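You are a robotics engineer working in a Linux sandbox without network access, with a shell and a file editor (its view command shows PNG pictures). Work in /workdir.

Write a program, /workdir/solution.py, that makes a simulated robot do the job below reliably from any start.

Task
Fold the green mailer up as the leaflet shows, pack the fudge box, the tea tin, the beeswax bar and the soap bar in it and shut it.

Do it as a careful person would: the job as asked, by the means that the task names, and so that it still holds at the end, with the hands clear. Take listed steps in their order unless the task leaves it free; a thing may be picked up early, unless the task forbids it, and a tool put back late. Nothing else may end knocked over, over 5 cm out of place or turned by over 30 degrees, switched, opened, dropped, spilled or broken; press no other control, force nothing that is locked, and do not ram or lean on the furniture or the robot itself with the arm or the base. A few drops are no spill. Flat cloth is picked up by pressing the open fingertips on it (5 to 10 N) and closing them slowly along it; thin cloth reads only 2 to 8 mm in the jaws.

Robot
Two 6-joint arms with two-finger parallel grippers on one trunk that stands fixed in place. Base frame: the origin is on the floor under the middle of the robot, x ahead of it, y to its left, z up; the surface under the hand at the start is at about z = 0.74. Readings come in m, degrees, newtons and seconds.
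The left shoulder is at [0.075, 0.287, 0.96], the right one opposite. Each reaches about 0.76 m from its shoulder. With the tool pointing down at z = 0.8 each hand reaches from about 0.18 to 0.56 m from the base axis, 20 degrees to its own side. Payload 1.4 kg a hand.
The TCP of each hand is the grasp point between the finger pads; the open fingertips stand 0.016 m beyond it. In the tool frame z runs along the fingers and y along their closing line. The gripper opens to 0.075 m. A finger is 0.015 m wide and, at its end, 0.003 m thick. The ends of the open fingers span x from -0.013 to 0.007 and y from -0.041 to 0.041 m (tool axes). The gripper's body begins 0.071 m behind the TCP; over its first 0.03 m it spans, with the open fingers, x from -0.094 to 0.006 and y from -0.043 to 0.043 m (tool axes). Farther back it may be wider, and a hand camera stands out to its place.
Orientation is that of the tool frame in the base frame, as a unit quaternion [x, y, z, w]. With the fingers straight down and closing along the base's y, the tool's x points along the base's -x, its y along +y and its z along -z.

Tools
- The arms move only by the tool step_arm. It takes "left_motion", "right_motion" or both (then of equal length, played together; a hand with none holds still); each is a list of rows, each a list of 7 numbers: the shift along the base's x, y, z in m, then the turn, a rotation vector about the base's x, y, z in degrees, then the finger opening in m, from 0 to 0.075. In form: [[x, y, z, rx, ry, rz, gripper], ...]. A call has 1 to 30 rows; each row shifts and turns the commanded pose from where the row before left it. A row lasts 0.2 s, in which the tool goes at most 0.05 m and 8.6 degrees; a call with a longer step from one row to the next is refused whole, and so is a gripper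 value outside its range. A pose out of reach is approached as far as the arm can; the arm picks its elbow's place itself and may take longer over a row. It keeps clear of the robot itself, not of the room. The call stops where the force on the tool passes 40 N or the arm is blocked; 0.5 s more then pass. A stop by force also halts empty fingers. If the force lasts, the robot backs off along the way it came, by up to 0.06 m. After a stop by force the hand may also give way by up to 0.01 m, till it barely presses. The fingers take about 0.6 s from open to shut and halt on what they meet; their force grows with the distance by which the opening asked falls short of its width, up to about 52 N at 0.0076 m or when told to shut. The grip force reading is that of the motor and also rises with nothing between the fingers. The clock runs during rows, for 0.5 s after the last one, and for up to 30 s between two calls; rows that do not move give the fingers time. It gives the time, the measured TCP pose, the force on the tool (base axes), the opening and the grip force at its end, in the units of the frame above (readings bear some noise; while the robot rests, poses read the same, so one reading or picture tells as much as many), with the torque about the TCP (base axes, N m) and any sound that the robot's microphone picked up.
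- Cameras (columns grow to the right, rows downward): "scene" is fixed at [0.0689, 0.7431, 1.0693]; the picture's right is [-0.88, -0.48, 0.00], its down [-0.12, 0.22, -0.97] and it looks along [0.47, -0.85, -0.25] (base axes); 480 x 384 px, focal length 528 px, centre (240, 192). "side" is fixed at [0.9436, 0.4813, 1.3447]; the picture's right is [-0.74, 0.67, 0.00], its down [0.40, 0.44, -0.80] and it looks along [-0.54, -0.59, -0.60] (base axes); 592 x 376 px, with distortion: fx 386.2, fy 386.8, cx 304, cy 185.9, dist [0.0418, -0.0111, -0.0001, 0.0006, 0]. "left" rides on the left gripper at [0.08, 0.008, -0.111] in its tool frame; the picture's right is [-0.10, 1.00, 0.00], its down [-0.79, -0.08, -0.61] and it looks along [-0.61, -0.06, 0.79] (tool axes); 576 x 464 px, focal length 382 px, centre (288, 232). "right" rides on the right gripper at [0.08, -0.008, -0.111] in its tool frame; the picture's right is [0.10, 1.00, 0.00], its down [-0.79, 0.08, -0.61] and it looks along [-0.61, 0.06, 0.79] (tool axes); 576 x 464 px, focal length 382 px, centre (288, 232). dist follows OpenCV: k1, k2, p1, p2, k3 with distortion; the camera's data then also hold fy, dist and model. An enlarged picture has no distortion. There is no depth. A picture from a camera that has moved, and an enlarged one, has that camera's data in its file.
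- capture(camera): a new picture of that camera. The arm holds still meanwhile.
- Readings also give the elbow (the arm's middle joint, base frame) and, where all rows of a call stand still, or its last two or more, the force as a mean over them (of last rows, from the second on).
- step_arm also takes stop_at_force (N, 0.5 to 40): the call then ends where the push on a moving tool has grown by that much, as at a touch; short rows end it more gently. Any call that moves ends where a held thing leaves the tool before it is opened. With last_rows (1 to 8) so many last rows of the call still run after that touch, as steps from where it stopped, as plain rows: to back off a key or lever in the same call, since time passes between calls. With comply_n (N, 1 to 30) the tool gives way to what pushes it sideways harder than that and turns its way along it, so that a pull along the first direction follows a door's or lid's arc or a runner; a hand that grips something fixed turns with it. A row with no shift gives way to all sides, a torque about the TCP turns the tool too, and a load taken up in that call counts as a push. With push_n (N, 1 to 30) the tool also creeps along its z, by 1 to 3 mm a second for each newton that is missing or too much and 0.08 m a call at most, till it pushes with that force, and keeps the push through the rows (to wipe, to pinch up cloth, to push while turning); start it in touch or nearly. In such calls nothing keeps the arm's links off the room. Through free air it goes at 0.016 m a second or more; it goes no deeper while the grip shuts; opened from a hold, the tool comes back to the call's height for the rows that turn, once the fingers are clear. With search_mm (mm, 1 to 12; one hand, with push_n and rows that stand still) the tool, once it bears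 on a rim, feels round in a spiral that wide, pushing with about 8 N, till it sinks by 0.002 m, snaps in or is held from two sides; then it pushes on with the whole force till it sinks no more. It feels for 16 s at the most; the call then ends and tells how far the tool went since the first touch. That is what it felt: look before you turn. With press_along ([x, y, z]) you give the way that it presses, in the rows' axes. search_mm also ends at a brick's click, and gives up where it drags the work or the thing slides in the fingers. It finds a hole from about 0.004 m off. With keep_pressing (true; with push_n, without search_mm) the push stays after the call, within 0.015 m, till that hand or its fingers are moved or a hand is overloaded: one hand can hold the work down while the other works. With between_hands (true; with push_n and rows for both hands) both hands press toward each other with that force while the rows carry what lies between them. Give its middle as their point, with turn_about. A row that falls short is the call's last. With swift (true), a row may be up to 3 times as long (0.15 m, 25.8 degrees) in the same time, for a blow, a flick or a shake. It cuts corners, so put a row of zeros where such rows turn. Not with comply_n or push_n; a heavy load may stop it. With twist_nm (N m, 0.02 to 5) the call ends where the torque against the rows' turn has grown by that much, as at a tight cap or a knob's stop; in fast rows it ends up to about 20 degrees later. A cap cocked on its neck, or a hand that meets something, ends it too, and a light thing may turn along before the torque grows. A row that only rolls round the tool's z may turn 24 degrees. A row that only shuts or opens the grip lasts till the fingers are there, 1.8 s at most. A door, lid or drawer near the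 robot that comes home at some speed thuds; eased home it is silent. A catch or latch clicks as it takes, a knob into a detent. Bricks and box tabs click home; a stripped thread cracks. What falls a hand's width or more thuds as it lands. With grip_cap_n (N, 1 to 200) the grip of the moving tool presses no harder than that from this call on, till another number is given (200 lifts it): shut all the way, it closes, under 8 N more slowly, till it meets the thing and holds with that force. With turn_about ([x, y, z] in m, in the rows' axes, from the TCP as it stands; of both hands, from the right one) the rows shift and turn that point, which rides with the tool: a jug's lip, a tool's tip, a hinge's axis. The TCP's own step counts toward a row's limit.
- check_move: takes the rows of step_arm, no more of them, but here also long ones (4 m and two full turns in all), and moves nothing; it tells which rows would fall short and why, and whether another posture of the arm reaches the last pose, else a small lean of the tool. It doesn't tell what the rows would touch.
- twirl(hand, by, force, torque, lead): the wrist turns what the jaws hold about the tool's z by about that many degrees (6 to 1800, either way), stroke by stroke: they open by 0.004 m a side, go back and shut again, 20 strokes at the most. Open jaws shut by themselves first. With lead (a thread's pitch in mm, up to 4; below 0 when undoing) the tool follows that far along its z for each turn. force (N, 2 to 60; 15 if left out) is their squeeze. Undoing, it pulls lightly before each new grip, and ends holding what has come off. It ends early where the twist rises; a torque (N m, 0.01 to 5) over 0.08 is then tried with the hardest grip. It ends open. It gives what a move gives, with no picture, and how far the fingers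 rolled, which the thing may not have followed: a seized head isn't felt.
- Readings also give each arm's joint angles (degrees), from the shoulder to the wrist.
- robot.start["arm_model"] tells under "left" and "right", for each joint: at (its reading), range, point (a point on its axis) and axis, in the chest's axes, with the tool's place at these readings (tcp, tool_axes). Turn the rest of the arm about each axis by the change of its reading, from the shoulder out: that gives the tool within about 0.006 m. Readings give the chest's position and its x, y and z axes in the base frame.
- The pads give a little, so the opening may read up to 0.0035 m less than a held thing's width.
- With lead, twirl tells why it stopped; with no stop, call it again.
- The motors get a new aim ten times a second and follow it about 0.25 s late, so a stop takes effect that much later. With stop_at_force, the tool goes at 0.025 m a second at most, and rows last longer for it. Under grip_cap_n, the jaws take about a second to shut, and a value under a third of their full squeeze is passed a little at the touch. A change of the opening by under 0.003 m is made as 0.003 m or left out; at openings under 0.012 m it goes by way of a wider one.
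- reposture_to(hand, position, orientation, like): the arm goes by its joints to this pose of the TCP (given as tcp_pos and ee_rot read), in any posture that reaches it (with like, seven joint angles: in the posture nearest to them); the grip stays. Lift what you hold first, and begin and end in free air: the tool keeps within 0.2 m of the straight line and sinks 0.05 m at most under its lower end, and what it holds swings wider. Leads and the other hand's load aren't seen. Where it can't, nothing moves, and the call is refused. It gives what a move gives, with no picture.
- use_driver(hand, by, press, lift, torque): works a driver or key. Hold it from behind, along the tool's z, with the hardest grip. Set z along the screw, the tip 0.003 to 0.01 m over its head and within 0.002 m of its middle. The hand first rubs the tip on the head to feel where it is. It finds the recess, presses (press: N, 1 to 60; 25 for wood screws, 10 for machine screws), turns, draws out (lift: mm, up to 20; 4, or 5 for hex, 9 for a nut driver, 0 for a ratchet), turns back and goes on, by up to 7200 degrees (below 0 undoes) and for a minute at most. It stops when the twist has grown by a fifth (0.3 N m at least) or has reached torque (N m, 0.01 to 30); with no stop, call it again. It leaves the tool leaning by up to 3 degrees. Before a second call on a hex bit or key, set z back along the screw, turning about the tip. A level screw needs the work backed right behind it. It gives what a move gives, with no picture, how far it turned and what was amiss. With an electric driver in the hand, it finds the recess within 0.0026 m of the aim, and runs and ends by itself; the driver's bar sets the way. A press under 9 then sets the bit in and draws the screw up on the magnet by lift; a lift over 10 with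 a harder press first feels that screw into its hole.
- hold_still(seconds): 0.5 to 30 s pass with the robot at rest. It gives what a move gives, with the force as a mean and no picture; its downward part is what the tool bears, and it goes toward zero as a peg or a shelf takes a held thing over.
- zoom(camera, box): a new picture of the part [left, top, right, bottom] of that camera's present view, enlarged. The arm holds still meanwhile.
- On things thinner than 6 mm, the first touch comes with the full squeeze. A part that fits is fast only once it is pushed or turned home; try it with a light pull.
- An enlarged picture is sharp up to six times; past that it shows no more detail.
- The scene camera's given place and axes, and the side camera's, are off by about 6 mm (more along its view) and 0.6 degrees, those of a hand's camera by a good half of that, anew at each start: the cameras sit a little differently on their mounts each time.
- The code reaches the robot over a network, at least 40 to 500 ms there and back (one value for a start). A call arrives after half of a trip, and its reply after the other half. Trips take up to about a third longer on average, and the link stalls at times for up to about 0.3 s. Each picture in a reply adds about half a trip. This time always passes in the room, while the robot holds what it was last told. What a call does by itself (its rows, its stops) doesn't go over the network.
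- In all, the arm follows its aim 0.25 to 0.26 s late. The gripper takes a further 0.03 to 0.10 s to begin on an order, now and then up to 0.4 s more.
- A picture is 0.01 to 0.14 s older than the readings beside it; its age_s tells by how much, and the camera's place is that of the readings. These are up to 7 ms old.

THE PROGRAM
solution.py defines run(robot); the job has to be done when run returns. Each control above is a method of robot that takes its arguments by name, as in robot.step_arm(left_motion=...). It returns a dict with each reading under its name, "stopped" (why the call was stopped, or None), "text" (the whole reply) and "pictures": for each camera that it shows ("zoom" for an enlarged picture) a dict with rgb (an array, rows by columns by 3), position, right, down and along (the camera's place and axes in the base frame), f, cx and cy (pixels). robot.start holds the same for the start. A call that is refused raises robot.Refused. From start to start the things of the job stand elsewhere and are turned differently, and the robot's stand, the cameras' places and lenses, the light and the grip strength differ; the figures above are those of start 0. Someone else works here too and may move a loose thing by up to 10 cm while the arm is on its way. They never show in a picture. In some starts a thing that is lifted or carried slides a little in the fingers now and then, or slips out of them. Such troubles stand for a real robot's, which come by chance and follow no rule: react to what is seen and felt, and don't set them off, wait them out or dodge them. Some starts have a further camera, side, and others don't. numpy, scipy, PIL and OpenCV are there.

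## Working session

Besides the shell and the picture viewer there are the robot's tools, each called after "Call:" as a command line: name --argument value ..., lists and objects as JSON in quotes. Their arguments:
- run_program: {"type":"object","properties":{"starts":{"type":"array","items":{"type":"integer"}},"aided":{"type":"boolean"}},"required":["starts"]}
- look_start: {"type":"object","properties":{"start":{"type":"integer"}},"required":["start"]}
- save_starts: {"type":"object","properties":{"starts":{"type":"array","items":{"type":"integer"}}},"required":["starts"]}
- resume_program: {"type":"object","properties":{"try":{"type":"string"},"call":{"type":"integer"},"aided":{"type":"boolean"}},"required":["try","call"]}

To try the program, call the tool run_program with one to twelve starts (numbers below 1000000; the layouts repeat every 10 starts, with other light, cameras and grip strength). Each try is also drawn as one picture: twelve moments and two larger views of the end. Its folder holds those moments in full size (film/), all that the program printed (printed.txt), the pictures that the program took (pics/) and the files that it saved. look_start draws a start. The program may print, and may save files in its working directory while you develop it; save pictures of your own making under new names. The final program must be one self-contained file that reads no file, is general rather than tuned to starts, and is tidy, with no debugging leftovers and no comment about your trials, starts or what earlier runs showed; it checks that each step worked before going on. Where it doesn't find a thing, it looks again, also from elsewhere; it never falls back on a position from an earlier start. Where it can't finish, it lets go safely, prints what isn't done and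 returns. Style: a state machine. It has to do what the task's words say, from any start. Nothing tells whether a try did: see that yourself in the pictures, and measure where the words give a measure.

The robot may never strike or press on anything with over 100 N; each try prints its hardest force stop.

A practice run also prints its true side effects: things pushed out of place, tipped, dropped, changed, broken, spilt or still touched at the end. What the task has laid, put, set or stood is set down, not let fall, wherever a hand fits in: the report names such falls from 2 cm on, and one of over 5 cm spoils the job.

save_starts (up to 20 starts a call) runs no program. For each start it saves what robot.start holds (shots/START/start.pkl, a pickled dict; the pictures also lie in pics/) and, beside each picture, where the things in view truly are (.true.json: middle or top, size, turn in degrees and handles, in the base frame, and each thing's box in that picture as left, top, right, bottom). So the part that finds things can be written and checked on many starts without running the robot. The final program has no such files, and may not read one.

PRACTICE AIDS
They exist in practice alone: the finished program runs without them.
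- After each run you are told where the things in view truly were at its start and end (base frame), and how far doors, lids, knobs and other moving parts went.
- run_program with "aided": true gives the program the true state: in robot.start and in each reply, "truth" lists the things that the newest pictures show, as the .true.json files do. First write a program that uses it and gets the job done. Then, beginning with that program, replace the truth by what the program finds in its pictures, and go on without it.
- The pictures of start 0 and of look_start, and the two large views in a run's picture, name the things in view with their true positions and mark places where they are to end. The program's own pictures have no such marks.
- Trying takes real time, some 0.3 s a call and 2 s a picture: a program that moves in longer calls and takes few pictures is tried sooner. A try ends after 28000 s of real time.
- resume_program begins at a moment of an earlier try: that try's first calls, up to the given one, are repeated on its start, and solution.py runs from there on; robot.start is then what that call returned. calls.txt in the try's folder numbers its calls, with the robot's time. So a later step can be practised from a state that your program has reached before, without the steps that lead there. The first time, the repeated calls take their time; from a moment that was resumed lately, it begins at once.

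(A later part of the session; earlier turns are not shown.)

```bash
cd /workdir; ./lv 100_start50 357 392 215; echo; ./lv 100_start53 345 372 200 | grep -v "pinch\|release"; ./lv 100_start53 385 395 200;  ./lv 100_start53 464 477 200
```

```text
 [358] .pinch travel l | 388 -16 741 -89.0 LbE=75 LfE=80 back=64 front=83
 [359] .pinch l [-121.8 37.1 104.1] m[1 2 4] r1 g39.9 F2/0 | 388 -16 741 -89.0 LbE=75 LfE=80 back=64 front=83
 [362] .pinch l [-117.6 45.2 58.1] m[-1 1 2] r0 g39.9 F2/0 | 388 -16 741 -89.0 LbE=75 LfE=80 back=64 front=83
 [363] .pinch l [-116.9 44.6 57.2] m[0 1 1] r0 g2.0 F2/52 | 390 -17 742 -88.0 LbE=75 LfE=80 back=64 front=83
 [364] .hold_back_wall l [-103.1 21. 42.4] m[2 2 4] r0 g2.0 P[0 1 -14] F14/52 | 390 -17 742 -88.0 LbE=89 LfE=80 back=92 front=83
 [365] .begin_roll travel r | 390 -17 741 -88.0 LbE=89 LfE=80 back=92 front=83
 [366] .begin_roll r [203.2 -9.3 53. ] m[0 -1 -1] r0 g0.0 F2/39 | 390 -17 741 -88.0 LbE=89 LfE=80 Router=37 RfE=80
 [367] .begin_roll r [93.2 -5.6 74.1] m[-1 2 4] r1 g60.1 P[-1 0 -3] F6/1 | 390 -17 741 -88.0 Rtop=17 Rinner=46 LbE=89 Router=90 RfE=90 LfE=80 RbE=90
 [368] .roll_side l [-104.7 23.2 44.2] m[0 1 2] r1 g2.0 P[0 0 -6] F8/52 | 390 -17 741 -88.0 Rtop=16 Rinner=46 LbE=90 Router=90 RfE=90 LfE=80 RbE=90
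 [369] .end_roll r [96.1 -5.3 17.3] m[-3 3 7] r1 g31.7 P[1 2 -8] F11/3 | 390 -17 741 -88.0 Rinner=124 Router=90 RfE=90 LbE=90 Rtop=31 RbE=90 LfE=80
 [370] .end_roll r [107.4 -8.4 11.1] m[2 0 -1] r0 g8.3 F3/52 | 389 -17 742 -89.0 Router=90 Rinner=123 RfE=90 LbE=90 Rtop=56 RbE=90 LfE=80
 [371] .end_roll r [107.1 -8.6 11. ] m[1 -1 -1] r0 g8.9 F4/10 | 389 -17 742 -89.0 Router=90 Rinner=121 RfE=90 LbE=90 Rtop=58 RbE=90 LfE=80
 [372] .end_roll r [107.4 -9.1 7.6] m[2 -1 -4] r0 g8.9 F4/10 | 389 -17 742 -89.0 Router=90 Rinner=120 RfE=90 LbE=90 Rtop=60 RbE=90 LfE=80
 [373] .end_roll r [107.4 -9.1 7.9] m[2 -1 -4] r0 g8.3 F4/52 | 389 -17 742 -89.0 Router=90 Rinner=120 RfE=90 LbE=90 Rtop=60 RbE=90 LfE=80
 [374] .end_roll r [106.8 -9. 8. ] m[1 -1 -4] r0 g30.4 F4/0 | 390 -17 742 -89.0 Router=90 Rinner=116 RfE=90 LbE=90 Rtop=52 RbE=90 LfE=80
 [375] .end_roll r [101.8 -4. 19.1] m[-4 4 0] r1 g30.4 F2/0 | 395 -20 742 -86.0 RfE=89 Rinner=110 Router=89 LbE=87 Rtop=48 LfE=80 RbE=90
 [376] .end_roll r [108.7 -7.7 18.1] m[3 0 -1] r1 g8.3 F1/52 | 393 -18 742 -87.0 RfE=90 Router=90 Rinner=122 LbE=88 Rtop=57 LfE=80 RbE=90
 [377] .end_roll r [109. -8. 18.1] m[3 0 -1] r1 g8.9 F1/18 | 393 -17 742 -87.0 RfE=90 Router=90 Rinner=121 LbE=88 Rtop=59 LfE=80 RbE=90
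 [378] .end_roll r [109.4 -7.8 13.9] m[3 0 -5] r1 g8.9 F2/15 | 393 -17 742 -87.0 RfE=90 Router=90 Rinner=119 LbE=89 Rtop=60 LfE=80 RbE=90
 [379] .end_roll r [109.6 -7.7 14. ] m[4 0 -5] r1 g8.3 F1/53 | 393 -17 742 -87.0 RfE=90 Router=90 Rinner=120 LbE=89 Rtop=60 LfE=80 RbE=90
 [380] .end_roll r [105.8 -3.3 17.8] m[0 5 -1] r1 g30.4 F3/0 | 395 -19 742 -86.0 RfE=90 Router=89 Rinner=112 LbE=88 Rtop=50 LfE=80 RbE=90
 [381] .end_roll r [105.7 -3.3 17.8] m[0 5 -1] r1 g30.4 F3/0 | 395 -19 742 -86.0 RfE=90 Router=89 Rinner=112 LbE=88 Rtop=50 LfE=80 RbE=90
 [382] .end_roll r [109. -6.8 17. ] m[3 1 -2] r1 g8.3 F1/52 | 394 -17 742 -87.0 RfE=90 Router=90 Rinner=122 LbE=88 Rtop=57 LfE=80 RbE=90
 [383] .end_roll r [108.9 -6.8 17. ] m[3 1 -2] r1 g8.9 F2/17 | 394 -17 742 -87.0 RfE=90 Router=90 Rinner=121 LbE=88 Rtop=59 LfE=80 RbE=90
 [384] right hand out of reach, approached as far as the arm can: row 5 (row 5: the arm would meet the robot's body; short by 0.01 m and 2.0 degrees)
!! roll sides: the arm stopped short: out of reach
== roll_sides @384
 [385] stopped in row 2 (right hand): the force on the tool passed its limit at 85 N (reset) [-1.4, 1.2, -0.8] [0.8, -1.0, 2.4]
!! roll sides: the arm stopped short: stopped in row 2 (right hand): the 
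== roll_sides @385
 [386] .back_off l [-107.9 21.9 41.7] m[0 1 0] r0 g38.0 F2/0 ; r [114.8 -14.4 6.4] m[3 -1 0] r1 g36.0 F2/0 | 395 -26 741 -86.0 RfE=90 LbE=75 Router=90 Rinner=115 Rtop=49 LfE=79 RbE=90
 [387] .back_off l [-106.1 -4.4 81.1] m[1 4 -1] r1 g38.0 F7/0 | 394 -33 742 -85.0 RfE=89 Rinner=107 Router=89 Rtop=48 LfE=79 RbE=89 LbE=75 front=83
 [388] .back_off l [-108.2 -6.1 158. ] m[-1 2 -4] r0 g38.0 F3/0 | 394 -33 741 -85.0 RfE=89 Rinner=107 Router=89 Rtop=48 RbE=89 front=83 back=83 LfE=79 LbE=75
 [389] JUMP green mailer 37 -5
 [389] .back_off r [115.7 -43. 44.9] m[4 -10 -8] r3 g36.0 F5/1 | 369 -40 767 -90.0 t14 RfE=89 Router=89 Rinner=107 Rtop=47 RbE=89 front=83 LfE=79 LbE=75 back=83
 [390] JUMP green mailer 57 9
 [390] .back_off r [117.3 -47.9 121.6] m[6 -15 -11] r3 g35.3 F5/1 | 347 -45 819 -81.0 t27 RfE=89 Router=89 Rinner=109 Rtop=46 RbE=89 LfE=79 front=82 LbE=75 Louter=2

 [345] .end_roll r [106.5 -13.3 8.4] m[1 -5 -3] r1 g8.4 F3/58 | 377 -1 742 -88.0 Router=90 Rinner=123 RfE=90 LbE=90 Rtop=56 RbE=90 LfE=81
 [346] .end_roll r [107.2 -12.8 8.5] m[1 -5 -3] r1 g8.8 F3/12 | 377 -2 742 -88.0 Router=90 Rinner=121 RfE=90 LbE=90 Rtop=58 RbE=90 LfE=81
 [347] .end_roll r [106.5 -12.7 7.4] m[1 -5 -4] r1 g8.8 F3/12 | 377 -2 742 -88.0 Router=90 Rinner=120 RfE=90 LbE=90 Rtop=60 RbE=90 LfE=81
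 [348] .end_roll r [105.9 -13. 7.7] m[0 -5 -4] r1 g8.4 F4/58 | 377 -2 742 -88.0 Router=90 Rinner=120 RfE=90 LbE=90 Rtop=60 RbE=90 LfE=81
 [349] .end_roll r [101.3 -6.8 12.1] m[-4 1 0] r1 g30.4 F3/1 | 381 -4 742 -86.0 RfE=90 Router=89 Rinner=112 LbE=88 Rtop=49 RbE=90 LfE=81
 [350] .end_roll r [99.7 -6.2 18.7] m[-6 2 0] r1 g30.4 F3/1 | 382 -4 744 -86.0 t2 RfE=90 Rinner=111 Router=89 LbE=88 Rtop=48 LfE=81 RbE=90
 [351] .end_roll r [105.9 -12.4 17.5] m[0 -4 -1] r1 g8.4 F4/59 | 380 -1 742 -87.0 t1 RfE=90 Router=90 Rinner=123 LbE=90 Rtop=57 RbE=90 LfE=81
 [352] .end_roll r [106.3 -12.3 17.5] m[0 -4 -1] r1 g8.8 F3/15 | 380 -1 743 -87.0 t1 RfE=90 Router=90 Rinner=121 LbE=90 Rtop=59 RbE=90 LfE=81
 [353] .end_roll r [106.6 -12.5 12.6] m[1 -4 -6] r1 g8.8 F6/15 | 380 -1 742 -88.0 RfE=90 Router=90 Rinner=119 LbE=90 Rtop=60 RbE=90 LfE=81
 [354] .end_roll r [106.6 -12.6 12.7] m[1 -5 -6] r1 g8.0 F6/58 | 380 -1 742 -88.0 RfE=90 Router=90 Rinner=119 LbE=90 Rtop=60 RbE=90 LfE=81
 [355] .end_roll r [101.5 -6.7 19.9] m[-4 1 1] r1 g30.4 F3/0 | 384 -3 742 -85.0 RfE=89 Rinner=110 Router=89 LbE=88 Rtop=49 LfE=81 RbE=90
 [356] .end_roll r [101.2 -6.6 20. ] m[-5 1 1] r1 g30.4 F3/1 | 385 -4 742 -85.0 RfE=89 Rinner=110 Router=89 LbE=88 Rtop=49 LfE=81 RbE=90
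 [357] .end_roll r [107.5 -10.7 18.7] m[2 -3 0] r2 g8.4 F1/58 | 383 -2 742 -87.0 RfE=90 Router=90 Rinner=123 LbE=89 Rtop=57 LfE=81 RbE=90
 [358] .end_roll r [107.7 -10.7 18.8] m[2 -3 0] r1 g8.8 F2/20 | 383 -1 742 -87.0 RfE=90 Router=90 Rinner=121 LbE=89 Rtop=58 LfE=81 RbE=90
 [359] .end_roll r [106.4 -11.3 17.8] m[0 -3 -1] r2 g8.8 F1/19 | 383 -1 742 -87.0 RfE=90 Router=90 Rinner=119 LbE=89 Rtop=60 LfE=81 RbE=90
 [360] .end_roll r [106.4 -11.3 17.8] m[0 -3 -1] r2 g8.4 F2/58 | 383 -1 742 -87.0 RfE=90 Router=90 Rinner=119 LbE=89 Rtop=60 LfE=81 RbE=90
 [361] .end_roll r [101.6 -6.5 20.4] m[-4 1 2] r1 g30.4 F2/0 | 385 -3 742 -86.0 RfE=89 Rinner=109 Router=89 LbE=88 Rtop=50 LfE=81 RbE=90
 [362] .end_roll r [101.5 -6.5 20.6] m[-5 2 2] r1 g30.4 F3/0 | 385 -3 742 -86.0 RfE=89 Rinner=109 Router=89 LbE=88 Rtop=50 LfE=81 RbE=90
 [363] .end_roll r [107.2 -40.9 85.7] m[1 -2 -2] r0 g30.4 F2/0 | 376 2 742 -90.0 LbE=93 Rinner=72 LfE=80 RfE=82 Rtop=34 Router=52 RbE=87
 [364] .roll_side l [-114.2 27.9 46.6] m[1 5 5] r1 g2.1 P[1 0 -7] F6/58 | 376 2 742 -90.0 LbE=80 Rinner=72 LfE=80 RfE=82 Rtop=34 Router=51 RbE=87
 [368] .stand_back travel lr | 376 2 741 -90.0 Rtop=34 Rinner=71 LfE=80 RfE=82 Router=52 LbE=79
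 see 388 5 -90 t0 err [12 3] -0 sh 0.50 front=83 back=76 LfE=80 LbE=80 RfE=83 RbE=80 Router=64(52) Rtop=91(34) Rinner=92(71)
== roll_sides @370
 [385] .end_roll r [104.5 -13.5 7.2] m[-1 -5 -5] r1 g9.1 F5/14 | 378 4 742 -91.0 Router=90 Rinner=120 RfE=90 LbE=91 Rtop=60 RbE=90 LfE=80
 [386] .end_roll r [105. -13.1 7.5] m[-1 -5 -4] r1 g8.4 F4/58 | 378 4 742 -91.0 Router=90 Rinner=120 RfE=90 LbE=91 Rtop=60 RbE=90 LfE=80
 [387] .end_roll r [103. -11.6 9.7] m[-3 -4 -2] r1 g30.4 F3/0 | 379 4 742 -90.0 Router=90 RfE=90 Rinner=115 LbE=90 Rtop=52 RbE=90 LfE=80
 [388] .end_roll r [99.5 -6.6 19.7] m[-7 1 1] r1 g30.4 F4/0 | 384 1 742 -88.0 RfE=89 Rinner=109 Router=89 LbE=88 Rtop=49 LfE=80 RbE=90
 [389] .end_roll r [106.1 -12.2 18.1] m[0 -4 -1] r1 g8.0 F0/58 | 382 3 742 -89.0 RfE=90 Router=90 Rinner=123 LbE=89 Rtop=57 LfE=80 RbE=90
 [390] .end_roll r [105.7 -12.6 18.1] m[0 -5 -1] r1 g8.8 F1/15 | 382 3 742 -89.0 RfE=90 Router=90 Rinner=121 LbE=89 Rtop=59 LfE=80 RbE=90
 [391] .end_roll r [106.6 -11.7 13.9] m[1 -4 -5] r1 g8.8 F2/15 | 381 3 742 -89.0 RfE=90 Router=90 Rinner=119 LbE=90 Rtop=60 LfE=80 RbE=90
 [392] .end_roll r [106.1 -12.1 13.9] m[0 -4 -5] r1 g8.0 F2/58 | 382 3 742 -89.0 RfE=90 Router=90 Rinner=119 LbE=90 Rtop=60 LfE=80 RbE=90
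 [393] .end_roll r [103.5 -7. 19.2] m[-2 1 1] r1 g30.4 F3/1 | 385 1 742 -88.0 RfE=90 Rinner=111 Router=89 LbE=88 Rtop=50 LfE=80 RbE=90
 [394] .end_roll r [103.4 -6.9 19.3] m[-3 1 1] r1 g30.4 F2/1 | 385 1 742 -88.0 RfE=90 Rinner=111 Router=89 LbE=88 Rtop=50 LfE=80 RbE=90
 [395] .end_roll r [106.7 -11.5 18.7] m[1 -4 0] r2 g8.4 F2/58 | 383 3 742 -89.0 RfE=90 Router=90 Rinner=123 LbE=89 Rtop=57 LfE=80 RbE=90
 [464] .end_roll r [104.9 -13. 19.1] m[-1 -5 0] r2 g8.8 F1/15 | 383 12 742 -92.0 RfE=90 Router=90 Rinner=121 LbE=89 Rtop=59 LfE=80 RbE=90
 [465] .end_roll r [105.7 -12.4 15.1] m[0 -4 -4] r1 g8.8 F0/16 | 383 12 742 -92.0 RfE=90 Router=90 Rinner=119 LbE=89 Rtop=60 LfE=80 RbE=90
 [466] .end_roll r [106.1 -12.1 15.3] m[0 -4 -3] r1 g8.4 F1/58 | 383 12 742 -92.0 RfE=90 Router=90 Rinner=119 LbE=89 Rtop=60 LfE=80 RbE=90
 [467] .end_roll r [103.8 -11.6 16. ] m[-2 -4 -3] r1 g30.4 F4/1 | 384 12 742 -92.0 RfE=90 Router=90 Rinner=114 LbE=89 Rtop=52 LfE=80 RbE=90
 [468] .end_roll r [101.2 -8. 19.4] m[-5 0 1] r2 g30.4 F4/0 | 386 10 742 -91.0 RfE=90 Rinner=111 Router=89 LbE=88 Rtop=49 LfE=80 RbE=90
 [469] .end_roll r [106. -12. 18.5] m[0 -4 0] r2 g8.4 F1/57 | 384 12 742 -92.0 RfE=90 Router=90 Rinner=123 LbE=89 Rtop=57 LfE=80 RbE=90
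 [470] .end_roll r [105.4 -12.5 18.5] m[-1 -4 0] r2 g8.8 F1/20 | 384 12 742 -92.0 RfE=90 Router=90 Rinner=121 LbE=89 Rtop=58 LfE=80 RbE=90
 [471] right hand out of reach, approached as far as the arm can: row 4 (row 4: the arm would meet the robot's body; short by 0.004 m and 1.0 degrees)
!! roll sides: the arm stopped short: out of reach
== roll_sides @471
 [472] stopped in row 2 (right hand): the force on the tool passed its limit at 104 N (reset) [-0.3, 0.8, 0.6] [1.2, 0.3, 4.1]
!! roll sides: the arm stopped short: stopped in row 2 (right hand): the 
== roll_sides @472
 [473] .back_off l [-108.7 23.7 41. ] m[0 2 1] r1 g38.1 F2/0 ; r [109.5 -21.3 6.9] m[-1 0 1] r0 g33.6 F1/1 | 381 -2 742 -90.0 RfE=89 LbE=79 Router=89 Rinner=109 Rtop=48 LfE=80 RbE=89
 [474] .back_off l [-109. -5.2 81.5] m[0 2 1] r0 g38.1 F3/0 | 381 -2 742 -90.0 RfE=89 Router=89 Rinner=109 Rtop=48 LfE=80 RbE=89 LbE=79 front=85
 [475] .back_off l [-107.9 -7.5 160.8] m[1 0 0] r0 g38.1 F3/0 | 381 -2 742 -90.0 RfE=89 Router=89 Rinner=109 Rtop=48 RbE=89 front=85 back=85 LfE=80 LbE=79
 [476] JUMP green mailer 35 -3
 [476] .back_off r [115.1 -47. 45.2] m[5 -7 -7] r2 g33.6 F7/1 | 356 -9 766 -93.0 t13 RfE=89 Router=88 Rinner=108 Rtop=48 RbE=89 front=85 LfE=80 LbE=79 back=85
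 [477] JUMP green mailer 59 8
 [477] .back_off r [115.6 -48. 125. ] m[5 -8 -8] r2 g33.9 F4/1 | 337 -12 822 -85.0 t24 RfE=89 Router=89 Rinner=110 Rtop=46 RbE=89 front=85 LbE=79 LfE=80
```

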